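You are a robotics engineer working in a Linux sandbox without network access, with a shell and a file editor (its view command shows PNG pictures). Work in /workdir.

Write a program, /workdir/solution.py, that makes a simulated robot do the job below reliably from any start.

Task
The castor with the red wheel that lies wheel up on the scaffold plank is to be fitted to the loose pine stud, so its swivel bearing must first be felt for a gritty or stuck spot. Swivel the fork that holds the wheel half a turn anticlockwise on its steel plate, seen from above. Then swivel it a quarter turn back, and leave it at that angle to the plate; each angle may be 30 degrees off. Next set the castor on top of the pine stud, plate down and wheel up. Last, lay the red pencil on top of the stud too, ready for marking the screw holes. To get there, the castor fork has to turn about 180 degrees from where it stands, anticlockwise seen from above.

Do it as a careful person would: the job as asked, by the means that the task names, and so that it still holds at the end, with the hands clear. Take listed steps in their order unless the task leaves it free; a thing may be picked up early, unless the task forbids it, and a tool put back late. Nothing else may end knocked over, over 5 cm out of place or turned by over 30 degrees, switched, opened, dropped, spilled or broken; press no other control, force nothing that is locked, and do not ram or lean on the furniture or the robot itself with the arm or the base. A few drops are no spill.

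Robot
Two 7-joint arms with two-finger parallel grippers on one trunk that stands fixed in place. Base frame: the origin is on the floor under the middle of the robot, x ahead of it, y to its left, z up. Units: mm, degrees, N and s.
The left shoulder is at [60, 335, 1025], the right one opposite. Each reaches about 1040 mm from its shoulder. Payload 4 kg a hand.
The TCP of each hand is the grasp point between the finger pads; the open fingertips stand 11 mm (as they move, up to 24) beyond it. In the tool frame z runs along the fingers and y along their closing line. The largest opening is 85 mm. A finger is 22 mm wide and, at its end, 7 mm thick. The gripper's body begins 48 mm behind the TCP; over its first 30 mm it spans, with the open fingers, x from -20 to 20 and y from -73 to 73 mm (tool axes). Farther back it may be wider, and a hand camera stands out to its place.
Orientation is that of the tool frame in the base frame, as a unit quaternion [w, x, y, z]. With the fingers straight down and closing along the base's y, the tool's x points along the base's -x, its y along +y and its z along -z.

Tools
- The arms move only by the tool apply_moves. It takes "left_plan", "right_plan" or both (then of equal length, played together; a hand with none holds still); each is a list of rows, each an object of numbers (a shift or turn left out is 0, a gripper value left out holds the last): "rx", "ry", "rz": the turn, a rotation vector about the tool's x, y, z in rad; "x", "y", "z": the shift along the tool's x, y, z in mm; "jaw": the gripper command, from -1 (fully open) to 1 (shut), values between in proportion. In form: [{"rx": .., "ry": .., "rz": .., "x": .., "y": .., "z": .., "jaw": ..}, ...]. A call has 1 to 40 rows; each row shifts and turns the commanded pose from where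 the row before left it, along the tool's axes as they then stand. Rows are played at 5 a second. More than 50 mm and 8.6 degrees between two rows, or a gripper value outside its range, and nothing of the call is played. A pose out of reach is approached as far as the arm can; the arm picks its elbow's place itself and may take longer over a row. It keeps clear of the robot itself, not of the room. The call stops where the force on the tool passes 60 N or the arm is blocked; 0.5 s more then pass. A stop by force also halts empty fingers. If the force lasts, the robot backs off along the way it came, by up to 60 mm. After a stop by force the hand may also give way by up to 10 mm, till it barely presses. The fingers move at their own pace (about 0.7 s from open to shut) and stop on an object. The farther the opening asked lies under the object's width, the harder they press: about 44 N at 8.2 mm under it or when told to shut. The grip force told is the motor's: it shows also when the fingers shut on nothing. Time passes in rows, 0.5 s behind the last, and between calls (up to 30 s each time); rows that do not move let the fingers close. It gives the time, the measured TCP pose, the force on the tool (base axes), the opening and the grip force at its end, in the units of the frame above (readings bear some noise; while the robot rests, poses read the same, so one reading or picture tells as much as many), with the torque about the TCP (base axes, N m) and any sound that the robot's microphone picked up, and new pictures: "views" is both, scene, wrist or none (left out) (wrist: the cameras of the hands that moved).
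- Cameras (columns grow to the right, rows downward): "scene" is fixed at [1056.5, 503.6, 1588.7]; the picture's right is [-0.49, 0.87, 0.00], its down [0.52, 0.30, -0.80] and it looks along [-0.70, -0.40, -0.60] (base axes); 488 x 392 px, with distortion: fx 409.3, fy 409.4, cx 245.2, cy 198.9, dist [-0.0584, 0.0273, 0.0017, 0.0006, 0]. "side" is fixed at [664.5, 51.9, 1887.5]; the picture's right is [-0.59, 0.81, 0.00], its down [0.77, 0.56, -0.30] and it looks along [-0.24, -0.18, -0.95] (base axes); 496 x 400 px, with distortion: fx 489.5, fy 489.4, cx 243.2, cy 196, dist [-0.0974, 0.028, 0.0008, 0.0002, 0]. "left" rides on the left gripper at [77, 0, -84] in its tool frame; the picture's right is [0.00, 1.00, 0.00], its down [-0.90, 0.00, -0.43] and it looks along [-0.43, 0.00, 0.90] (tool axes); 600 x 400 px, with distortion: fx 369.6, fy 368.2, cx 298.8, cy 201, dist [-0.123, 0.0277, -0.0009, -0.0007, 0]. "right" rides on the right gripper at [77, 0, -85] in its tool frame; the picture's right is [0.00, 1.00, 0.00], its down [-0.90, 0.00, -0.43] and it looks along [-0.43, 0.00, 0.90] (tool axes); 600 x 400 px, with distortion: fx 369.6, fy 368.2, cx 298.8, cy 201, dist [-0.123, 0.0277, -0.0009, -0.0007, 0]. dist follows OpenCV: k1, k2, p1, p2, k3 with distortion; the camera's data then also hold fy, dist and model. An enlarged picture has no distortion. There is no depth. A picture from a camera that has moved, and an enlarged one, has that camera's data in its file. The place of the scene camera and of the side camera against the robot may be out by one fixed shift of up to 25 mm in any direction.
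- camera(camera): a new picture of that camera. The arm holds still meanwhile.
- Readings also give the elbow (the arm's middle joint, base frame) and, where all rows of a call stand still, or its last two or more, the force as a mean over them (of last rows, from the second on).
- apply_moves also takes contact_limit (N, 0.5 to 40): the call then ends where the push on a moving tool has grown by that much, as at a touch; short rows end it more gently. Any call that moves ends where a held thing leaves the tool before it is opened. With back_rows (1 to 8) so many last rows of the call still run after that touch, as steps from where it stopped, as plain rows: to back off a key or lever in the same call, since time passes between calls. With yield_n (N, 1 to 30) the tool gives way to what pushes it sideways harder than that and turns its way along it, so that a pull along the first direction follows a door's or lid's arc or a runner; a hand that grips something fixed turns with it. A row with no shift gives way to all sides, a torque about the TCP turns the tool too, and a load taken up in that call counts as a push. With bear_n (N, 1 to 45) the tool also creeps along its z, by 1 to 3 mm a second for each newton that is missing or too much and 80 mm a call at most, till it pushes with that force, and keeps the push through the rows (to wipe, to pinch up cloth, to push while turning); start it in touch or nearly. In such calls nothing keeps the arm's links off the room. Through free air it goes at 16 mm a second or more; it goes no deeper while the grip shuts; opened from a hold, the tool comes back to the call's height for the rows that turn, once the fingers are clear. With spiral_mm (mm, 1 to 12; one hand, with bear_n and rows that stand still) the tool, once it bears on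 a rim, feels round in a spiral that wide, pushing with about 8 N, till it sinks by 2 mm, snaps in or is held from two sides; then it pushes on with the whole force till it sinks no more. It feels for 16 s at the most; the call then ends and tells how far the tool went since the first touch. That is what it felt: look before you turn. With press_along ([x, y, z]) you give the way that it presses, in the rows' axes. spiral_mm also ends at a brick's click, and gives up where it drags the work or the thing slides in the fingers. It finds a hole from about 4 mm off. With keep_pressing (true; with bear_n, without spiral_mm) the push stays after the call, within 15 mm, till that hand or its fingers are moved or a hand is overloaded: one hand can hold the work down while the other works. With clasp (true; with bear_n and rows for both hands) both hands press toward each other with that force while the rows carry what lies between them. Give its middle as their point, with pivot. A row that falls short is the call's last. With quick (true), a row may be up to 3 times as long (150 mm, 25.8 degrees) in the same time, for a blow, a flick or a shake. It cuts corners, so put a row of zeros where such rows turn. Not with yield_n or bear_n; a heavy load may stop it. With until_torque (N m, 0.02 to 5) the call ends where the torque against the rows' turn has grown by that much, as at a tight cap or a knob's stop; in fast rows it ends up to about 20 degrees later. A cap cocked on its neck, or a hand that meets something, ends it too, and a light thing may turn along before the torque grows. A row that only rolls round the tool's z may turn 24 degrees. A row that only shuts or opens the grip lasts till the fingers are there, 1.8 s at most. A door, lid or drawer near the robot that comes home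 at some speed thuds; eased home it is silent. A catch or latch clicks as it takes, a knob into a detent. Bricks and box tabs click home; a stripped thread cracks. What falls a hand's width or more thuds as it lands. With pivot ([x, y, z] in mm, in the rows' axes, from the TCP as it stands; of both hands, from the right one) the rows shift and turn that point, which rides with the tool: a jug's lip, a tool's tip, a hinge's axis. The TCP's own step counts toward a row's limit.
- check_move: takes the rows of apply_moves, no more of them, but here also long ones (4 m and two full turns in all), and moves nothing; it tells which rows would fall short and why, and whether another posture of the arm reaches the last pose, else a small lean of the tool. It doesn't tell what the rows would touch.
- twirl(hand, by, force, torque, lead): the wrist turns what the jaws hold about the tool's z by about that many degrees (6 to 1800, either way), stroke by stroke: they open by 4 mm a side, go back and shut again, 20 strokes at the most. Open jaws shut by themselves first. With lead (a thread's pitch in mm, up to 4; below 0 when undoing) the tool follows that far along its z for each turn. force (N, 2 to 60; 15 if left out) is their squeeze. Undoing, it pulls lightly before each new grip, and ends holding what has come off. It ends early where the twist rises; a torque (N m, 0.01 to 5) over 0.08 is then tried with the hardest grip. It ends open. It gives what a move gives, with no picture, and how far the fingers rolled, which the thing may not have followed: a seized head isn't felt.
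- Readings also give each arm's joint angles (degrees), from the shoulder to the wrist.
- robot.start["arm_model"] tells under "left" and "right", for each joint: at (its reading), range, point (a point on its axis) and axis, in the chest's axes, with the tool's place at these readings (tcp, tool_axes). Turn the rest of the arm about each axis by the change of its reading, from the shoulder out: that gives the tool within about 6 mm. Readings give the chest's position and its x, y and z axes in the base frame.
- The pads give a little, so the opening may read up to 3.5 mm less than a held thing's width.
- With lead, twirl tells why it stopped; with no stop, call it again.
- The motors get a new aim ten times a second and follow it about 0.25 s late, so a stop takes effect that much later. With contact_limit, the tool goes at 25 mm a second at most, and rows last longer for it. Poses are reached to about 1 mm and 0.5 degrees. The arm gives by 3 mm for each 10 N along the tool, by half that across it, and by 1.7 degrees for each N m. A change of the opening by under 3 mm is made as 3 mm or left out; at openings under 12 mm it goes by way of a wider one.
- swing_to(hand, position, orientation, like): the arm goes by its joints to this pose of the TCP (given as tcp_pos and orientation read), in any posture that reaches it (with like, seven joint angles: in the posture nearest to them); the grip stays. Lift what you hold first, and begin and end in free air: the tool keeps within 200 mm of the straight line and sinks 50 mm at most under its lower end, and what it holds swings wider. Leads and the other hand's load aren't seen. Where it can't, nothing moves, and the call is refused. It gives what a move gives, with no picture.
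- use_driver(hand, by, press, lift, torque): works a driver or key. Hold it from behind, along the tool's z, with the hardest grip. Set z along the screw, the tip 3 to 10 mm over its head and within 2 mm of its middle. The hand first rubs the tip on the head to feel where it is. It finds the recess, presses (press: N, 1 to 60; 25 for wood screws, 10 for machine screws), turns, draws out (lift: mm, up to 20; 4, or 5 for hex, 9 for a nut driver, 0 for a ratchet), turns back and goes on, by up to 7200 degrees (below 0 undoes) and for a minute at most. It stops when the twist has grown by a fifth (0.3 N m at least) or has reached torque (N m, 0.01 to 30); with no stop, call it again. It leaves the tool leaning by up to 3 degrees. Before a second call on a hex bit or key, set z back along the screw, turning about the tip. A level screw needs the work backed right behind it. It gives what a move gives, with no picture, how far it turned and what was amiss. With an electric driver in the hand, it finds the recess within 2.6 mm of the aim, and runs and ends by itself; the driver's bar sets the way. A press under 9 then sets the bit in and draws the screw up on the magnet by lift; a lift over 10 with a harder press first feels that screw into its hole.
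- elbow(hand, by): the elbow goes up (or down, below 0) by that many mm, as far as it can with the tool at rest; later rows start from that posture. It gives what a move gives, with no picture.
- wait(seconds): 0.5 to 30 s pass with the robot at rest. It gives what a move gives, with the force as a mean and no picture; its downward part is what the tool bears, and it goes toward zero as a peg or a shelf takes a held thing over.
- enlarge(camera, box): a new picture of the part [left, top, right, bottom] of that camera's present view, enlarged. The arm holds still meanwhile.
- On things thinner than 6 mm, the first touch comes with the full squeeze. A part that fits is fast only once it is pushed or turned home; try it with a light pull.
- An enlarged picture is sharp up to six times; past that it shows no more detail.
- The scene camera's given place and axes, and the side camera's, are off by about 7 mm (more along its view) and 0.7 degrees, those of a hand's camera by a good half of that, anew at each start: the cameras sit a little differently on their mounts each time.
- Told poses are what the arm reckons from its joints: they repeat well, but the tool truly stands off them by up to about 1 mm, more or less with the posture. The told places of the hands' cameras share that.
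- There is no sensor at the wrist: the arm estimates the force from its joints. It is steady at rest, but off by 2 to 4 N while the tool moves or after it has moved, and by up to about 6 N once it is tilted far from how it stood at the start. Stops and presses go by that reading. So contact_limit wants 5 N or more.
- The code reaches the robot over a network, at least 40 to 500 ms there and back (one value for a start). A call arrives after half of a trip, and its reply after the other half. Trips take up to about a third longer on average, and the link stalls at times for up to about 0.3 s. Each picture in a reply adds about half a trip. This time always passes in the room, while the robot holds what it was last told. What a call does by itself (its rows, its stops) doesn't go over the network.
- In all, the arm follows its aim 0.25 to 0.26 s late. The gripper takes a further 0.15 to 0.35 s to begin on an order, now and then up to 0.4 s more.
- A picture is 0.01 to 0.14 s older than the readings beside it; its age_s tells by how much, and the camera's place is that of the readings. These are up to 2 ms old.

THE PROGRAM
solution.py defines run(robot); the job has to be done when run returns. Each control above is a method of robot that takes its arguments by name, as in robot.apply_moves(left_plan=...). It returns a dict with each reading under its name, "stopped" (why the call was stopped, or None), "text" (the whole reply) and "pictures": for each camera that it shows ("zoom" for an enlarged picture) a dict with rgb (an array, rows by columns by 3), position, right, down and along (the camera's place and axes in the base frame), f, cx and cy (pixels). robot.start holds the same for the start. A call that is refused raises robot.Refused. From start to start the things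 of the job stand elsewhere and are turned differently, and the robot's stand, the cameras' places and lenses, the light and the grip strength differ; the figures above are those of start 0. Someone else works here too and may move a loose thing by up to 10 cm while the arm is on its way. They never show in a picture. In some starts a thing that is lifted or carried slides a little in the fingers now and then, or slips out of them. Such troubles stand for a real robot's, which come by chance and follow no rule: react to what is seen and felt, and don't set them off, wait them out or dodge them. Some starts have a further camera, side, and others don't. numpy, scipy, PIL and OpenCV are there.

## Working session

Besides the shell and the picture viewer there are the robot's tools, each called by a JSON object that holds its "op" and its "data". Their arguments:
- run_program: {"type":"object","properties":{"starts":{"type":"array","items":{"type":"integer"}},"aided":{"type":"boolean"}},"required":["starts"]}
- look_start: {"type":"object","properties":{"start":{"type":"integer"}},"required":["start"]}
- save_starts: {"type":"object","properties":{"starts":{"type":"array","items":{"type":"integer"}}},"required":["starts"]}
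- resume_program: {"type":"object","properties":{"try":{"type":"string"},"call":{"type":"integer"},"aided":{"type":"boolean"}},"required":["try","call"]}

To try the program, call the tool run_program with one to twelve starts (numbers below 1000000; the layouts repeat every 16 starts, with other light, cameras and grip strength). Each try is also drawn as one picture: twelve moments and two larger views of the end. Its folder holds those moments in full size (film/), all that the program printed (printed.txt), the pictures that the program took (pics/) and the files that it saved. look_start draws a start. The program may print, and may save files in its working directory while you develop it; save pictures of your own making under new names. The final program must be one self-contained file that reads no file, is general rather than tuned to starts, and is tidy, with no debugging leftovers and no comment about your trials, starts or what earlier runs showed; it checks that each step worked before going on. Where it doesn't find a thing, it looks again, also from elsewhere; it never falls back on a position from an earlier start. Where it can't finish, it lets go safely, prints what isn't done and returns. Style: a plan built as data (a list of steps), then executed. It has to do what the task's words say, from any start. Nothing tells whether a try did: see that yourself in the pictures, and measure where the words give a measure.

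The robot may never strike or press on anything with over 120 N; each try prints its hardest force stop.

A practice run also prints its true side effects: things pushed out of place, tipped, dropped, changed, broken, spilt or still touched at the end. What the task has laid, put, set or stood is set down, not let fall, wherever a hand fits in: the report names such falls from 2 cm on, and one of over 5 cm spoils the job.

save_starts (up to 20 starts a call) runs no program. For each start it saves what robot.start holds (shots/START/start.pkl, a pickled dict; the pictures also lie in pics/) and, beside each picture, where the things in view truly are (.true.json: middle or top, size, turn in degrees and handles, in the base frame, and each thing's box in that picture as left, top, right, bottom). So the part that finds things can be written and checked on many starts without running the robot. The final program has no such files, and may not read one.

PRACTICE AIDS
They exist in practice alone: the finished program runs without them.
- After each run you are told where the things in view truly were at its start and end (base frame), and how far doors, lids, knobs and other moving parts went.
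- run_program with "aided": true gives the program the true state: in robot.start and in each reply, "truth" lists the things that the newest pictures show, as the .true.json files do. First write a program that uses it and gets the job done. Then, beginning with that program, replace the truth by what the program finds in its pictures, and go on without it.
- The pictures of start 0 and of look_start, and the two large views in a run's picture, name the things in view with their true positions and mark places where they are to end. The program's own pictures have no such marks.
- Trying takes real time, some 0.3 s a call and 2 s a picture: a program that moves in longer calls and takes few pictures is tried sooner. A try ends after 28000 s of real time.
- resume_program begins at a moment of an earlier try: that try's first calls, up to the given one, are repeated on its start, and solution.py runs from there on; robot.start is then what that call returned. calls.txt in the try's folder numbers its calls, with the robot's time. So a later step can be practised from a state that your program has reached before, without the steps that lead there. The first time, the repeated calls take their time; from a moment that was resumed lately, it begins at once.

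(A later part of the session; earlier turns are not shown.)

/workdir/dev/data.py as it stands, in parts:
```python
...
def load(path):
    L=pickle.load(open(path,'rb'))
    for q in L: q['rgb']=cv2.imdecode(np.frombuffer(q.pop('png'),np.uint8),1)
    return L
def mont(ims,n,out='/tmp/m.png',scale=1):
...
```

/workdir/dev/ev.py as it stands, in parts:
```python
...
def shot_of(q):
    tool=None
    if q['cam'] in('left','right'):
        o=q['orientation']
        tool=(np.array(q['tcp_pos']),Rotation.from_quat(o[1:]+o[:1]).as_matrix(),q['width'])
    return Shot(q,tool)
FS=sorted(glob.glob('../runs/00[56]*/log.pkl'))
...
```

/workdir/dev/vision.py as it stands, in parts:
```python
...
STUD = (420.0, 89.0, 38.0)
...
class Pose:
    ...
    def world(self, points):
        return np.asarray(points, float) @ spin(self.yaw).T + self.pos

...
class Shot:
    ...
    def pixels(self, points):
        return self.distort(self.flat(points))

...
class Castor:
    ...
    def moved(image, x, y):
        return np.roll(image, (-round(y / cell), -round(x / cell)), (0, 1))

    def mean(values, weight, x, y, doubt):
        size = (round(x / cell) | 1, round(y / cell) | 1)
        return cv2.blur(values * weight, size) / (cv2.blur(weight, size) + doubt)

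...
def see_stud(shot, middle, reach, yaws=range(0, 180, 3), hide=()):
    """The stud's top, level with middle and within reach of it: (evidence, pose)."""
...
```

```bash
cd /workdir; ls; ls dev runs; cat dev/vision.py
```

```text
dev
pics
runs
shots
solution.py
start0
tools_list.py
dev:
base.py
cal.py
cal2.py
data.py
ev.py
ev_all.py
ev_wheel.py
mont.py
p1.py
p2.py
p3.py
p4.py
vision.py

runs:
002_start9
003_start1
003_start3
003_start9
004_start1
005_start0
005_start2
005_start4
005_start6
006_start17
006_start19
006_start21
006_start23
006_start24
006_start26
006_start27
006_start28
006_start29
006_start31
import itertools
from dataclasses import dataclass, replace

import cv2
import numpy as np
from scipy.optimize import least_squares
from scipy.spatial.transform import Rotation

# Sizes of the things of the job, in mm.
WHEEL_RADIUS, WHEEL_WIDTH, WHEEL_BEVEL = 35.0, 26.6, 1.5
AXLE_HEIGHT, TRAIL = 52.3, 18.0
FORK_WIDTH = 38.0
PLATE = (84.0, 64.0, 3.0)
STUD = (420.0, 89.0, 38.0)
PENCIL_LENGTH = 175.0
PENCIL_BODY = (152.0, 13.6, 7.0)

UP = np.array([0.0, 0.0, 1.0])


# ---------------------------------------------------------------- geometry

def heading(yaw):
    return np.array([np.cos(np.radians(yaw)), np.sin(np.radians(yaw)), 0.0])


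def spin(yaw):
    return np.column_stack([heading(yaw), heading(yaw + 90), UP])


def wrap(angle, period=360.0):
    return (angle + period / 2) % period - period / 2


def box(x, y, z):
    """Corners of the box with these (low, high) spans."""
    return np.array(list(itertools.product(x, y, z)), float)


def centred_box(size):
    return box(*[(-s / 2, s / 2) for s in size])


def wheel_rims():
    turn = np.linspace(0, 2 * np.pi, 40, endpoint=False)
    rims = [(WHEEL_RADIUS, WHEEL_WIDTH / 2 - WHEEL_BEVEL), (WHEEL_RADIUS - WHEEL_BEVEL, WHEEL_WIDTH / 2)]
    return np.array([(r * np.cos(a), side * w, r * np.sin(a))
                     for r, w in rims for side in (-1, 1) for a in turn])


WHEEL_SHAPE = wheel_rims()
PENCIL_SHAPE = centred_box(PENCIL_BODY)


@dataclass(frozen=True)
class Pose:
    """A place and a turn about the vertical."""
    pos: np.ndarray
    yaw: float

    def world(self, points):
        return np.asarray(points, float) @ spin(self.yaw).T + self.pos

    def local(self, points):
        return (np.asarray(points, float) - self.pos) @ spin(self.yaw)

    def raised(self, dz):
        return Pose(self.pos + dz * UP, self.yaw)


def fingertip_reach(opening):
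    """How far the fingertips stand beyond the TCP at this opening."""
    return float(np.interp(opening, [0, 15, 36, 55, 70, 85], [24, 24, 23, 20, 16.5, 11]))


# ---------------------------------------------------------------- pictures

class Shot:
    """A picture with its camera; for a hand's camera, also what the fingers hide."""

    def __init__(self, picture, tool=None):
        self.rgb = cv2.GaussianBlur(picture["rgb"].astype(np.float32), (0, 0), 0.7) + 4.0
        self.origin = np.array(picture["position"], float)
        self.axes = np.array([picture[k] for k in ("right", "down", "along")], float)
        self.f = float(picture["f"])
        self.matrix = np.array([[self.f, 0, picture["cx"]],
                                [0, picture.get("fy", self.f), picture["cy"]], [0, 0, 1]], float)
        self.dist = np.array(picture.get("dist", np.zeros(5)), float)
        self.clear = np.ones(self.rgb.shape[:2], bool)
        if tool is not None:
            self.clear &= ~self.cover(self.finger_hulls(*tool))
        self.clear[:2] = self.clear[-2:] = self.clear[:, :2] = self.clear[:, -2:] = False
        red, green, blue = np.moveaxis(self.rgb, 2, 0)
        self.redness = (red - green - np.abs(green - blue)) / (red + 12)

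    @staticmethod
    def finger_hulls(tcp, axes, opening):
        inner, tip = opening / 2 - 4, fingertip_reach(opening) + 3
        pad = np.vstack([box((-14, 14), (inner, inner + 16), (tip,)),
                         box((-17, 17), (inner, inner + 28), (tip - 48,))])
        link = np.vstack([box((-22, 22), (inner, inner + 30), (tip - 46,)), box((-22, 22), (8, 75), (-55,))])
        return [(part * [1, side, 1]) @ axes.T + tcp for part in (pad, link) for side in (-1, 1)]

    def flat(self, points):
        """Undistorted picture coordinates, in pixels from the optical axis."""
        local = (np.asarray(points, float) - self.origin) @ self.axes.T
        return self.f * local[..., :2] / np.maximum(local[..., 2:], 5.0)

    def distort(self, flat):
        x, y = np.moveaxis(flat / self.f, -1, 0)
        k1, k2, p1, p2, k3 = self.dist
        r2 = np.minimum(x * x + y * y, 2.0)
        gain = 1 + r2 * (k1 + r2 * (k2 + r2 * k3))
        u = x * gain + 2 * p1 * x * y + p2 * (r2 + 2 * x * x)
        v = y * gain + 2 * p2 * x * y + p1 * (r2 + 2 * y * y)
        return np.stack([u, v], -1) * self.matrix[[0, 1], [0, 1]] + self.matrix[:2, 2]

    def pixels(self, points):
        return self.distort(self.flat(points))

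    def undistort(self, pixels):
        pixels = np.asarray(pixels, np.float64).reshape(-1, 1, 2)
        return self.f * cv2.undistortPoints(pixels, self.matrix, self.dist)[:, 0]

    def ray(self, flat):
        """The line of sight, scaled to unit depth."""
        return np.append(flat / self.f, 1.0) @ self.axes

    def cover(self, bodies):
        """The pixels that these convex bodies cover."""
        mask = np.zeros(self.rgb.shape[:2], np.uint8)
        for body in bodies:
            ring = hull(np.clip(self.flat(body), -4 * self.f, 4 * self.f))
            share = np.linspace(0, 1, 8, endpoint=False)[None, :, None]
            ring = (ring[:, None] * (1 - share) + np.roll(ring, -1, 0)[:, None] * share).reshape(-1, 2)
            cv2.fillPoly(mask, [np.round(self.distort(ring)).astype(np.int32)], 1)
        return mask > 0

    def sample(self, image, points):
        """The values of an image at these points of the room (an array of rows by columns by 3)."""
        pixels = self.pixels(points).astype(np.float32)
        return cv2.remap(image.astype(np.float32), pixels, None, cv2.INTER_LINEAR)

    def red_blobs(self):
        mask = cv2.morphologyEx((self.redness > 0.3).astype(np.uint8), cv2.MORPH_CLOSE, disc(1))
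        blobs = []
        for patch in patches(mask):
            if np.percentile(self.redness[patch], 80) > 0.42:
                blobs += [Blob(self, part, patch & ~part) for part in split_off_sticks(patch)]
        return blobs


def disc(radius):
    return cv2.getStructuringElement(cv2.MORPH_ELLIPSE, (2 * round(radius) + 1,) * 2)


def grown(mask, radius):
    return cv2.dilate(mask.astype(np.uint8), disc(radius)) > 0


def outlines(mask):
    return cv2.findContours(mask.astype(np.uint8), cv2.RETR_EXTERNAL, cv2.CHAIN_APPROX_NONE)[0]


def patches(mask):
    """The connected parts of a mask with their holes filled, specks left out."""
    return [cv2.drawContours(np.zeros(mask.shape, np.uint8), [rim], -1, 1, -1) > 0
            for rim in outlines(mask) if cv2.contourArea(rim) >= 45]


def split_off_sticks(patch):
    """Parts a patch in which a long, thin thing touches a thick one."""
    depth = cv2.distanceTransform(patch.astype(np.uint8), cv2.DIST_L2, 3)
    radius = 0.65 * depth.max()
    thin = patch & (cv2.distanceTransform((depth < radius).astype(np.uint8), cv2.DIST_L2, 3) > radius + 2)
    sticks = [part for part in patches(thin) if max(cv2.minAreaRect(outlines(part)[0])[1]) > 4 * radius]
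    return [patch] + sticks + patches(patch & ~np.any(sticks, axis=0)) if sticks else [patch]


def hull(points):
    return points[cv2.convexHull(points.astype(np.float32), returnPoints=False)[:, 0]]


def outside(ring, points):
    """How far points lie outside a convex, anticlockwise ring (below 0: inside)."""
    edges = np.roll(ring, -1, 0) - ring
    normals = edges[:, ::-1] * [1, -1] / (np.linalg.norm(edges, axis=1, keepdims=True) + 1e-9)
    return (points @ normals.T - (ring * normals).sum(1)).max(1)


class Blob:
    """A red patch; its rim holds only the points that can lie on a convex body's outline."""

    def __init__(self, shot, area, neighbour):
        self.shot, self.area = shot, area
        self.clear = shot.clear & ~grown(neighbour, 3)
        rim = outlines(area)[0][:, 0]
        flat = shot.undistort(rim)
        self.ring = hull(flat)
        free = self.clear[rim[:, 1], rim[:, 0]]
        self.whole = free.mean() > 0.97
        flat = flat[free & (outside(self.ring, flat) > -1.8)]
        self.rim = flat[::max(1, len(flat) // 150)]


@dataclass(frozen=True)
class Sighting:
    pose: Pose
    misfit: float
    overlap: float
    blob: Blob


def fit_outline(blob, shape, guesses, height=None):
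    """Fits a convex shape to a blob, from the best guesses; height is (expected z, its spread)."""
    shot = blob.shot

    def gaps(p):
        return outside(hull(shot.flat(Pose(p[:3], p[3]).world(shape))), blob.rim) + 0.3

    def residuals(p, first):
        pull = [0.0] if height is None else [3 * (p[2] - height[0]) / height[1]]
        return np.concatenate([gaps(p), pull, 0.01 * (p - first)])

    def judge(p):
        pose = Pose(p[:3], wrap(p[3], 180))
        model, seen = shot.cover([pose.world(shape)]) & blob.clear, blob.area & blob.clear
        overlap = (model & seen).sum() / max(1, (model | seen).sum())
        allowed = max(1.5, 0.8 * shot.f / np.linalg.norm(pose.pos - shot.origin))
        return Sighting(pose, float(np.abs(gaps(p)).mean() / allowed), float(overlap), blob)

    starts = sorted((np.append(g.pos, g.yaw) for g in guesses), key=lambda p: np.abs(gaps(p)).mean())
    fits = [least_squares(residuals, p, args=(p,), loss="soft_l1", max_nfev=40, diff_step=1e-5).x
            for p in starts[:3]]
    return min(map(judge, fits), key=lambda s: s.misfit - s.overlap)


def see_wheels(shot, height=None, guess=None):
    """Upright wheels in a picture, the best first; the pose is the wheel's middle and its plane."""
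    found = []
    for blob in shot.red_blobs():
        (middle, sides, _) = cv2.minAreaRect(blob.ring.astype(np.float32))
        if len(blob.rim) < 25 or (blob.whole and max(sides) > 3.2 * min(sides)):
            continue
        depth = 2.06 * WHEEL_RADIUS * shot.f / max(sides)
        centre = shot.origin + depth * shot.ray(np.array(middle))
        guesses = [Pose(centre, yaw) for yaw in range(0, 180, 15)] + ([guess] if guess else [])
        sighting = fit_outline(blob, WHEEL_SHAPE, guesses, height)
        if sighting.misfit < 1 and sighting.overlap > 0.4:
            found.append(sighting)
    return sorted(found, key=lambda s: -s.blob.area.sum())


def see_pencils(shot, level, spread, guess=None):
    """Pencils that lie flat near this level, the best first; the pose is that of the red body."""
    found = []
    z = level + PENCIL_BODY[2] / 2
    for blob in shot.red_blobs():
        rays = np.array([shot.ray(p) for p in blob.ring])
        if len(blob.rim) < 25 or rays[:, 2].max() > -0.15:
            continue
        ground = shot.origin + rays * (z - shot.origin[2]) / rays[:, 2:]
        middle, sides, yaw = cv2.minAreaRect(ground[:, :2].astype(np.float32))
        if max(sides) < 2.5 * min(sides) or min(sides) > 2.5 * PENCIL_BODY[1]:
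            continue
        yaw += 90 * (sides[1] > sides[0])
        hidden = max(0.0, PENCIL_BODY[0] - max(sides)) / 2
        guesses = [Pose(np.append(middle, z) + k * hidden * heading(yaw), yaw) for k in (-1, 1)]
        sighting = fit_outline(blob, PENCIL_SHAPE, guesses + ([guess] if guess else []), (z, spread))
        if sighting.misfit < 1 and sighting.overlap > 0.55:
            found.append(sighting)
    return sorted(found, key=lambda s: -s.blob.area.sum())


def plate_evidence(sighting, trail_yaw):
    """Edge evidence for the plate at each whole degree of its yaw, if the wheel trails that way."""
    shot, wheel = sighting.blob.shot, sighting.pose
    fork = Pose(wheel.pos - TRAIL * heading(trail_yaw) - AXLE_HEIGHT * UP, trail_yaw)
    hidden = shot.cover([wheel.world(WHEEL_SHAPE * 1.04), fork.world(box((-16, 27), (-20, 20), (12, 60)))])
    half_x, half_y = PLATE[0] / 2, PLATE[1] / 2
    edge = [((t, s * half_y), (0, s)) for s in (-1, 1) for t in np.arange(2 - half_x, half_x, 3.2)]
    edge += [((s * half_x, t), (s, 0)) for s in (-1, 1) for t in np.arange(2 - half_y, half_y, 3.2)]
    spots, normals = (np.pad(np.array(part, float), ((0, 0), (0, 1))) for part in zip(*edge))
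    turns = np.array([spin(yaw).T for yaw in range(180)])
    layers = np.dstack([np.log(shot.rgb[..., 0] / shot.rgb[..., 2]), np.log(shot.rgb.sum(2)),
                        shot.clear & ~hidden])
    best = np.full(180, -np.inf)
    for shift in itertools.product((-2.0, -1.0, 0.0, 1.0, 2.0), repeat=2):
        middle = fork.pos + [*shift, 0.7 * PLATE[2]]
        inner, outer = (shot.sample(layers, middle + (spots + k * normals) @ turns) for k in (-1.6, 1.6))
        step = outer - inner
        evidence = np.tanh(step[..., 0] / 0.12) + 0.5 * np.tanh(np.abs(step[..., 1]) / 0.2) - 0.55
        best = np.maximum(best, (evidence * (np.minimum(inner, outer)[..., 2] > 0.99)).sum(1))
    return best


@dataclass(frozen=True)
class Castor:
    """The fork's pose is at the foot of the swivel's axis and points the way the wheel trails."""
    fork: Pose
    plate_yaw: float
    evidence: float

    @property
    def angle(self):
        """The fork's angle to the plate, which shows only up to half turns."""
        return wrap(self.fork.yaw - self.plate_yaw, 180)

    @property
    def wheel(self):
        return Pose(self.fork.world((TRAIL, 0, AXLE_HEIGHT)), self.fork.yaw)


def see_castor(sightings, trail_yaw=None):
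    """The castor from views of its wheel; trail_yaw, if known, tells on which side the axis is."""
    first = sightings[0].pose.yaw if trail_yaw is None else trail_yaw
    yaws = np.array([first + wrap(s.pose.yaw - first, 180) for s in sightings])
    axle = np.mean([s.pose.pos for s in sightings], axis=0)
    options = []
    for flip in (0, 180) if trail_yaw is None else (0,):
        evidence = np.mean([plate_evidence(s, yaw + flip) for s, yaw in zip(sightings, yaws)], axis=0)
        yaw = wrap(yaws.mean() + flip)
        fork = Pose(axle - TRAIL * heading(yaw) - AXLE_HEIGHT * UP, yaw)
        options.append(Castor(fork, float(evidence.argmax()), float(evidence.max())))
    return max(options, key=lambda c: c.evidence)


def castor_body(castor):
    return Pose(castor.fork.pos, castor.plate_yaw).world(centred_box(PLATE) * 1.15), \
        castor.fork.world(box((-22, 30), (-24, 24), (0, 64)))


def stud_map(shot, layers, middle, yaw, reach, cell):
    """Evidence for the stud's top at this yaw on a grid round middle; gives the best place on it."""
    half_x, half_y, band = STUD[0] / 2, STUD[1] / 2, max(4.0, cell)
    nx, ny = (int((reach + half + 3 * band) / cell) for half in (half_x, half_y))
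    gx, gy = np.meshgrid(np.arange(-nx, nx + 1) * cell, np.arange(-ny, ny + 1) * cell)
    grid = Pose(middle, yaw).world(np.dstack([gx, gy, np.zeros_like(gx)]))
    pine, light, warm, seen = np.moveaxis(shot.sample(layers, grid), 2, 0)
    seen = (seen > 0.99).astype(np.float32)

    def moved(image, x, y):
        return np.roll(image, (-round(y / cell), -round(x / cell)), (0, 1))

    def mean(values, weight, x, y, doubt):
        size = (round(x / cell) | 1, round(y / cell) | 1)
        return cv2.blur(values * weight, size) / (cv2.blur(weight, size) + doubt)

    def border(x, y, length_x, length_y):
        dx, dy = np.sign(x) * band, np.sign(y) * band
        fall = sum(np.tanh((moved(layer, -dx, -dy) - moved(layer, dx, dy)) / scale)
                   for layer, scale in ((pine, 0.3), (light, 0.25))) / 2
        return moved(mean(fall, moved(seen, -dx, -dy) * moved(seen, dx, dy), length_x, length_y, 0.15), x, y)

    sides = [border(0, s * half_y, STUD[0], band) for s in (-1, 1)]
    ends = sum(border(s * half_x, 0, band, STUD[1]) for s in (-1, 1))
    level, square = (mean(warm ** n, seen, STUD[0] - 16, STUD[1] - 16, 1e-5) for n in (1, 2))
    patchy = np.sqrt(np.maximum(square - level ** 2, 0))
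    score = np.minimum(*sides) + 0.5 * sum(sides) + 0.25 * ends - 4.0 * patchy - 1e-4 * np.hypot(gx, gy)
    score[(np.abs(gx) > reach) | (np.abs(gy) > reach)] = -np.inf
    spot = np.unravel_index(score.argmax(), score.shape)
    return float(score[spot]), Pose(grid[spot], yaw)


def see_stud(shot, middle, reach, yaws=range(0, 180, 3), hide=()):
    """The stud's top, level with middle and within reach of it: (evidence, pose)."""
    red, _, blue = np.moveaxis(shot.rgb, 2, 0)
    light = shot.rgb.sum(2)
    pine = np.log(np.maximum(red - blue, 0) + 0.03 * light)
    seen = shot.clear & ~shot.cover(hide) & ~grown(shot.redness > 0.3, 3)
    layers = np.dstack([pine, np.log(light), np.log(red / blue), seen])
    _, pose = max((stud_map(shot, layers, middle, yaw, reach, 4.0) for yaw in yaws), key=lambda m: m[0])
    return max((stud_map(shot, layers, pose.pos, pose.yaw + turn, 10, 1.5) for turn in np.arange(-3, 3.1, 0.75)),
               key=lambda m: m[0])
```

```bash
cd /workdir; cat dev/base.py dev/p4.py; cat dev/data.py dev/ev.py dev/ev_all.py
```

```text
import numpy as np, cv2, pickle
from scipy.spatial.transform import Rotation as Rot

def quat_R(q):
    return Rot.from_quat([q[1],q[2],q[3],q[0]]).as_matrix()
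def Rz(a): return Rot.from_euler('z',a,degrees=True).as_matrix()
DOWN=np.diag([-1.,1,-1])
def down(yaw,lean=0.):
    return Rz(yaw)@DOWN@Rot.from_euler('y',lean,degrees=True).as_matrix()

class Bot:
    def __init__(s,robot):
        s.r=robot; s.last=dict(robot.start); s.n=0
    def take(s,rep):
        s.last.update(rep); return rep
    def pose(s,h):
        return np.array(s.last[h+'_tcp_pos'],float),quat_R(s.last[h+'_orientation'])
    def rows(s,h,poses,step=45,turn=8,jaw=None):
        p,R=s.pose(h); out=[]
        for q,Q in poses:
            q=np.array(q,float)
            rv=Rot.from_matrix(R.T@Q).as_rotvec()
            n=max(1,int(np.ceil(np.linalg.norm(q-p)/step)),int(np.ceil(np.degrees(np.linalg.norm(rv))/turn)))
            d=(q-p)/n
            for i in range(n):
                t=R.T@d
                row=dict(x=t[0],y=t[1],z=t[2],rx=rv[0]/n,ry=rv[1]/n,rz=rv[2]/n)
                row={k:float(v) for k,v in row.items()}
                if jaw is not None: row['jaw']=jaw
                out.append(row)
                R=R@Rot.from_rotvec(rv/n).as_matrix()
            p=q
        return out
    def go(s,h,poses,step=45,turn=8,jaw=None,**kw):
        rows=s.rows(h,poses,step,turn,jaw)
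        for i in range(0,len(rows),40):
            rep=s.take(s.r.apply_moves(**{h+'_plan':rows[i:i+40]},**kw))
            if rep['stopped']: break
        s.show(h,rep)
        return rep
    def show(s,h,rep):
        print(h,'t',rep['time'],'pos',rep[h+'_tcp_pos'],'F',rep[h+'_force'],'T',rep[h+'_wrist_torque'],'w',rep[h+'_width'],rep[h+'_finger_force'],'q',rep[h+'_joint angles'],'stop',rep['stopped'])
    def jaw(s,h,w,n=1):
        rep=s.take(s.r.apply_moves(**{h+'_plan':[dict(jaw=float(1-2*w/85))]*n})); s.show(h,rep); return rep
def truth(rep):
    t=rep.get('truth')
    return {x['name']:x for x in t} if isinstance(t,list) else t
LOG=[]
import builtins
def print(*a):
    with open('trace.txt','a') as f: builtins.print(*a,file=f)
def keep(rep,tag):
    for c,p in rep['pictures'].items():
        q={k:v for k,v in p.items() if k!='rgb'}
        q['png']=cv2.imencode('.png',p['rgb'])[1].tobytes()
        q['cam']=c; q['tag']=tag; q['truth']=truth(rep)
        if c in('left','right'):
            for k in('tcp_pos','orientation','width'): q[k]=rep.get(c+'_'+k)
        LOG.append(q)
    pickle.dump(LOG,open('log.pkl','wb'))
    return truth(rep)
def run(robot):
    b=Bot(robot)
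    rng=np.random.default_rng(int(abs(robot.start['left_tcp_pos'][0]*10)))
    T=keep(robot.start,'start')
    yaw={'left':0. if robot.start['left_joint angles'][6]>0 else 360.,'right':360.}
    def go(h,p,y,tag=None,**kw):
        p0,_=b.pose(h); n=max(1,int(np.ceil(abs(y-yaw[h])/90)))
        poses=[(p0+(np.array(p)-p0)*k/n,down(yaw[h]+(y-yaw[h])*k/n)) for k in range(1,n+1)]
        if tag: poses.append(poses[-1]); kw['views']='wrist'
        rep=b.go(h,poses,**kw); yaw[h]=y
        if rep['stopped'] and 'changed by as much' not in rep['stopped']: builtins.print('STOP',tag,rep['stopped'])
        if tag: T.update(keep(rep,tag))
        return rep
    def look(h,p,y,height,back,tag):
        d=np.array([np.cos(np.radians(y)),np.sin(np.radians(y)),0])
        return go(h,np.array([p[0],p[1],860+height])-back*d,y,tag)
    S=lambda:np.array(T['pine stud']['centre'])
    C=lambda:np.array(T['castor fork']['pivot'])
    P=lambda:np.array(T['carpenter pencil']['centre'])
    h='left' if C()[1]>100 else 'right' if C()[1]<0 else rng.choice(['left','right'])
    h=str(h); o='right' if h=='left' else 'left'
    park={'left':((350,430,1130),30),'right':((350,-430,1130),330)}
    go(o,*park[o],tag='park')
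    y0=0 if h=='left' else 360; sg=1 if h=='left' else -1
    go(h,(380,S()[1]+rng.uniform(-40,40),1130),y0,'survey')
    g=0 if h=='left' else 180
    look(h,C(),y0,200,60,'castor far')
    look(h,C(),y0+sg*45,140,20,'castor 45')
    look(h,C(),y0+sg*rng.uniform(70,120),140,20,'castor 90')
    look(h,C(),g,140,0,'castor 0')
    c=C()
    go(h,(c[0],c[1],914),g,'castor between',step=20,jaw=-0.8)
    b.jaw(h,0)
    b.take(robot.apply_moves(**{h+'_plan':[dict(x=0.)]*4},bear_n=12))
    for n,a in [(8,-7.5),(16,-7.5),(12,7.5)]:
        rep=b.take(robot.apply_moves(**{h+'_plan':[dict(rz=float(np.radians(a)))]*n},bear_n=12,views='wrist')); yaw[h]-=a*n; b.show(h,rep); T.update(keep(rep,'grip'))
    p,R=b.pose(h)
    go(h,p+[0,0,60],yaw[h],'lift',step=15)
    s=S()
    go(h,(s[0]+60,s[1],p[2]+55),yaw[h],'carry',step=25)
    go(h,(s[0]+60,s[1],p[2]+28),yaw[h],step=3,contact_limit=6)
    b.jaw(h,75)
    p,R=b.pose(h)
    go(h,p+[0,0,85],yaw[h],'castor placed')
    look(h,C(),y0+sg*40,180,30,'castor placed 2')
    if h=='left': go(h,*park[h])
    h='right'
    look(h,P(),355,220,90,'pencil far')
    py=(T['carpenter pencil']['yaw']-190)%180+190
    if py<200: py+=180
    look(h,P(),py,150,40,'pencil near')
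    py=(T['carpenter pencil']['yaw']-200)%180+200
    p=P()
    go(h,(p[0],p[1],915),py,'pencil hover',jaw=0.15)
    go(h,(p[0],p[1],875),py,'pencil touch',step=4,contact_limit=6)
    q,R=b.pose(h); print('touch at',q)
    go(h,q+[0,0,4],py)
    b.jaw(h,0)
    go(h,q+[0,0,64],py,'pencil lift',step=15)
    s=S()
    go(h,(s[0]-90,min(q[1],s[1]-130),q[2]+60),362,step=25)
    go(h,(s[0]-90,s[1],q[2]+60),362,'pencil carry',step=25)
    go(h,(s[0]-90,s[1],q[2]+30),362,step=3,contact_limit=6)
    b.jaw(h,35)
    q,R=b.pose(h)
    go(h,q+[0,0,110],362,'pencil placed')
    go(h,(380,s[1],1130),360,'final')
    keep(robot.camera(camera='scene'),'final')
import pickle,cv2,numpy as np,glob
def load(path):
    L=pickle.load(open(path,'rb'))
    for q in L: q['rgb']=cv2.imdecode(np.frombuffer(q.pop('png'),np.uint8),1)
    return L
def mont(ims,n,out='/tmp/m.png',scale=1):
    h=max(i.shape[0] for i in ims); w=max(i.shape[1] for i in ims)
    W=np.zeros((((len(ims)+n-1)//n)*h,n*w,3),np.uint8)
    for k,i in enumerate(ims):
        if i.ndim==2: i=np.dstack([i]*3)
        W[(k//n)*h:(k//n)*h+i.shape[0],(k%n)*w:(k%n)*w+i.shape[1]]=i
    if scale!=1: W=cv2.resize(W,None,fx=scale,fy=scale,interpolation=cv2.INTER_AREA)
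    cv2.imwrite(out,W[...,::-1])
from data import *
from vision import *
import vision,sys,time
def shot_of(q):
    tool=None
    if q['cam'] in('left','right'):
        o=q['orientation']
        tool=(np.array(q['tcp_pos']),Rotation.from_quat(o[1:]+o[:1]).as_matrix(),q['width'])
    return Shot(q,tool)
FS=sorted(glob.glob('../runs/00[56]*/log.pkl'))
def stats(name,rows,cols):
    for k,v in rows.items():
        v=np.array(v,float); ok=~np.isnan(v[:,0]); w=v[ok]
        if len(w): print('%-24s n=%d/%d'%(k,ok.sum(),len(v)),' '.join('%s %.1f±%.1f(%.1f)'%(c,w[:,i].mean(),w[:,i].std(),np.abs(w[:,i]).max()) for i,c in enumerate(cols)))
        else: print(k,'none of',len(v))
from ev import *
what=sys.argv[1]; rows={}; t0=time.time(); n=0
for f in FS:
    for q in load(f):
        T=q['truth']; key=q['tag']+(' '+q['cam'] if q['tag']=='start' or q['cam']=='scene' else '')
        if what=='castor':
            if 'castor wheel' not in T or q['tag'] in('park','pencil hover','pencil touch','pencil lift','pencil carry','pencil placed','pencil near'): continue
            s=shot_of(q); W=see_wheels(s); n+=1
            c=np.array(T['castor wheel']['centre']); yaw=T['swivel castor']['yaw']+T['castor fork']['now']
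            good=[w for w in W if np.linalg.norm(w.pose.pos-c)<150]
            for w in W:
                if not any(w is g for g in good) and 700<w.pose.pos[2]<1100: print('false',f[12:19],key,w.pose.pos.round(),round(w.misfit,2),round(w.overlap,2),w.blob.whole)
            if key=='grip': key+=' %d'%(30*round(T['castor fork']['now']/30))
            if good:
                w=good[0]; C=see_castor([w]); other=see_castor([w],C.fork.yaw+180)
                rows.setdefault(key,[]).append([np.linalg.norm((w.pose.pos-c)[:2]),(w.pose.pos-c)[2],wrap(C.fork.yaw-yaw),wrap(C.plate_yaw-T['swivel castor']['yaw'],180),C.evidence,C.evidence-other.evidence,w.misfit])
            else: rows.setdefault(key,[]).append([np.nan]*7)
            cols=['xy','z','fork','plate','ev','gap','mis']
        if what=='pencil':
            if 'carpenter pencil' not in T or not (q['tag'].startswith('pencil') or q['tag'] in('start','survey','final')): continue
            t=T['carpenter pencil']; c=np.array(t['centre'])-10.5*heading(t['yaw']); s=shot_of(q); n+=1
            W=see_pencils(s,c[2]-3.5+3,6); good=[w for w in W if np.linalg.norm(w.pose.pos-c)<100]
            for w in W:
                if not any(w is g for g in good): print('false',f[12:19],key,w.pose.pos.round(),round(w.misfit,2),round(w.overlap,2))
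            if good:
                w=good[0]; rows.setdefault(key,[]).append([*Pose(c,t['yaw']).local(w.pose.pos),wrap(w.pose.yaw-t['yaw'],180),w.misfit,w.overlap])
            else: rows.setdefault(key,[]).append([np.nan]*6)
            cols=['along','across','z','yaw','mis','ov']
        if what=='stud':
            if q['tag'] not in('start','survey','final','carry','castor placed','pencil carry','pencil placed','park'): continue
            t=[t for t in [T.get('pine stud')] if t]
            if not t: continue
            t=t[0]; c=np.array(t['centre'])+[0,0,19]; s=shot_of(q); n+=1
            hide=()
            if q['tag'] not in('start','survey','park'):
                k=T['swivel castor']; hide=castor_body(Castor(Pose(np.array(k['centre'])-[0,0,4.],k['yaw']+T['castor fork']['now']),k['yaw'],0))
            e,P=see_stud(s,np.array([520,0,c[2]+2.]),450,hide=hide) if q['tag'] in('start','survey','final','park') else see_stud(s,c+[30,40,2],130,np.arange(-40,41,3)+t['yaw']+1,hide)
            d=Pose(c,t['yaw']).local(P.pos)
            if abs(d[1])>35 or abs(wrap(P.yaw-t['yaw'],180))>8: print('miss',f[12:19],key,round(e,2),P.yaw,end=' | '); rows.setdefault(key,[]).append([np.nan]*4)
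            else: rows.setdefault(key,[]).append([d[0],d[1],wrap(P.yaw-t['yaw'],180),e*10])
            cols=['along','across','yaw','ev*10']
stats('',rows,cols); print((time.time()-t0)/n)
```

```bash
cd /workdir; cat tools_list.py; cat start0/pics/000_scene.json | head -30; cat runs/005_start0/calls.txt | head -50; nproc
```

```text
import json,pickle,glob,sys
for s in map(int,sys.argv[1:]):
    d=pickle.load(open(f'shots/{s}/start.pkl','rb'))
    th={}
    for f in glob.glob(f'shots/{s}/pics/*.true.json'):
        for t in json.load(open(f))['things']:
            th.setdefault(t['name'],t)
    print('==',s,'L',d['left_tcp_pos'],'R',d['right_tcp_pos'],'chest',d['chest position'],list(d['pictures']), 'scene',d['pictures']['scene']['position'],d['pictures']['scene']['rgb'].shape,d['pictures']['left']['rgb'].shape,d['pictures']['left']['f'])
    for n in sorted(th):
        t=th[n]
        print('   ',n,{k:v for k,v in t.items() if k not in('name','box','moves','shut_open')})
{"position": [1056.5, 503.6, 1588.7], "right": [-0.4937, 0.8696, 0.0], "down": [0.5208, 0.2957, -0.8009], "along": [-0.6964, -0.3954, -0.5988], "f": 409.3, "cx": 245.2, "cy": 198.9, "fy": 409.4, "dist": [-0.0584, 0.0273, 0.0017, 0.0006, 0], "model": "radial", "age_s": 0.113}1 8.6 s apply_moves
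2 10.3 s apply_moves
3 12.1 s apply_moves
4 13.8 s apply_moves
5 15.8 s apply_moves
6 18.4 s apply_moves
7 20.9 s apply_moves
8 22.7 s apply_moves
9 24.3 s apply_moves
10 25.7 s apply_moves
11 27.9 s apply_moves
12 31.7 s apply_moves
13 34.7 s apply_moves
14 36.4 s apply_moves
15 38.6 s apply_moves
16 41.0 s apply_moves
17 42.5 s apply_moves
18 43.9 s apply_moves
19 46.1 s apply_moves
20 48.1 s apply_moves
21 49.3 s apply_moves
22 50.7 s apply_moves
23 53.3 s apply_moves
24 54.2 s apply_moves
25 55.5 s apply_moves
26 57.1 s apply_moves
27 59.4 s apply_moves
28 61.8 s apply_moves
29 63.0 s apply_moves
30 64.3 s apply_moves
31 65.8 s apply_moves
32 65.9 s camera
2
```

View /workdir/start0/pics/000_scene.png

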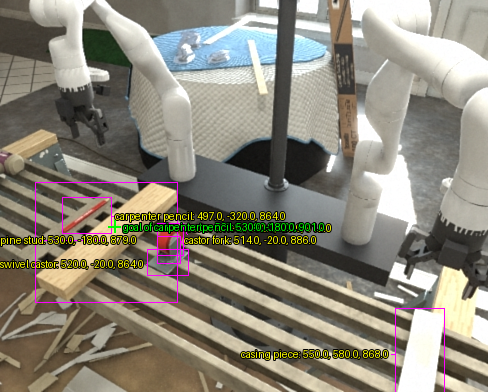

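```bash
cd /workdir/dev; python3 - <<'E'
s=open('vision.py').read()
old=s[s.index("    level, square = (mean(warm"):s.index("    score[(np.abs(gx) > reach)")]
new='''    top = (STUD[0] - 30, STUD[1] - 30, 1e-5)
    level, square = (mean(warm ** n, seen, *top) for n in (1, 2))
    patchy = np.sqrt(np.maximum(square - level ** 2, 0))
    rough = sum(mean(np.minimum(np.abs(moved(pine, *d) - pine), 1), seen * moved(seen, *d), *top)
                for d in ((10, 0), (0, 10)))
    score = np.minimum(*sides) + 0.5 * sum(sides) + 0.25 * ends - 2.0 * patchy - 1.5 * rough - 1e-4 * np.hypot(gx, gy)
'''
open('vision.py','w').write(s.replace(old,new))
E
time python3 ev_all.py stud
```

```text
miss start0/ start left 0.57 114.0 | miss start0/ park 0.91 90.0 | miss start0/ final scene 1.0 90.0 | miss start2/ park 0.59 90.75 | miss start2/ pencil carry 0.14 -158.5 | miss start4/ start left 0.71 90.0 | miss start4/ park 0.36 90.0 | miss start6/ start left 0.68 90.0 | miss start6/ park 1.0 90.0 | miss start17 start left 0.56 90.0 | miss start17 park 0.53 90.0 | miss start19 park 0.94 90.0 | miss start21 park 1.02 90.0 | miss start23 start left 0.34 90.0 | miss start23 park 0.66 90.0 | miss start24 park 0.54 90.0 | miss start24 pencil carry 0.18 -159.25 | miss start26 park 0.5 89.25 | miss start27 start left 0.55 89.25 | miss start27 park 0.46 90.0 | miss start28 park 0.4 90.75 | miss start29 start left 0.75 90.0 | miss start29 park 1.08 90.0 | miss start31 park 1.02 90.75 | miss start31 final scene 1.09 90.75 | start scene              n=14/14 along 3.6±21.1(59.9) across -6.5±11.3(25.1) yaw -0.2±0.5(1.2) ev*10 16.8±2.3(19.2)
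start right              n=14/14 along -1.7±26.5(82.1) across 2.8±4.9(10.7) yaw 0.1±0.6(1.0) ev*10 13.4±2.1(16.4)
start left               n=7/14 along -54.2±39.7(107.5) across -3.9±4.6(11.4) yaw 0.8±1.1(2.5) ev*10 9.5±1.6(12.1)
start side               n=14/14 along -13.6±25.5(90.2) across 4.7±6.1(18.1) yaw -0.2±0.4(0.5) ev*10 15.7±2.5(19.1)
park none of 14
survey                   n=14/14 along 3.8±2.0(6.9) across 1.6±3.2(7.3) yaw -0.1±0.4(0.5) ev*10 16.7±1.1(18.2)
carry                    n=14/14 along 2.4±3.9(8.6) across 0.4±5.2(8.4) yaw 0.1±0.6(0.8) ev*10 12.9±1.1(14.4)
castor placed            n=14/14 along 0.7±3.7(7.6) across 0.2±4.4(7.6) yaw 0.0±0.6(0.8) ev*10 15.3±0.5(16.3)
pencil carry             n=12/14 along -35.7±5.5(42.7) across 2.7±5.3(15.2) yaw -0.7±1.9(3.8) ev*10 5.5±1.0(7.3)
pencil placed            n=14/14 along -1.8±47.1(91.6) across 1.4±3.3(6.6) yaw 0.1±0.6(1.5) ev*10 9.0±0.7(10.2)
final                    n=14/14 along 3.7±3.9(13.4) across 2.2±3.1(6.7) yaw -0.2±0.4(0.5) ev*10 13.6±1.0(15.4)
final scene              n=12/14 along 8.9±12.2(31.9) across -6.0±10.4(20.4) yaw 0.0±0.4(0.5) ev*10 15.6±1.6(17.8)
0.5005066650254386
real	1m24.499s
user	1m23.599s
sys	0m1.045s
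```

```bash
cd /workdir/dev; cat > t1.py <<'E'
from ev import *
ims=[]
for f in [FS[0],FS[3],FS[6],FS[12]]:
    for q in load(f):
        if q['tag'] in('park',) or (q['tag']=='final' and q['cam']=='scene') or q['tag']=='survey':
            s=shot_of(q); e,P=see_stud(s,np.array([520,0,900.]),450)
            im=q['rgb'].copy()
            ring=P.world([(-210,-44,0),(210,-44,0),(210,44,0),(-210,44,0)])
            cv2.polylines(im,[s.pixels(ring).astype(np.int32)],True,(0,255,0),1)
            cv2.putText(im,'%.2f'%e,(10,20),0,.7,(0,255,0),2)
            ims.append(im)
mont(ims,3,scale=.75)
E
python3 t1.py
```

```text
(no output)
```

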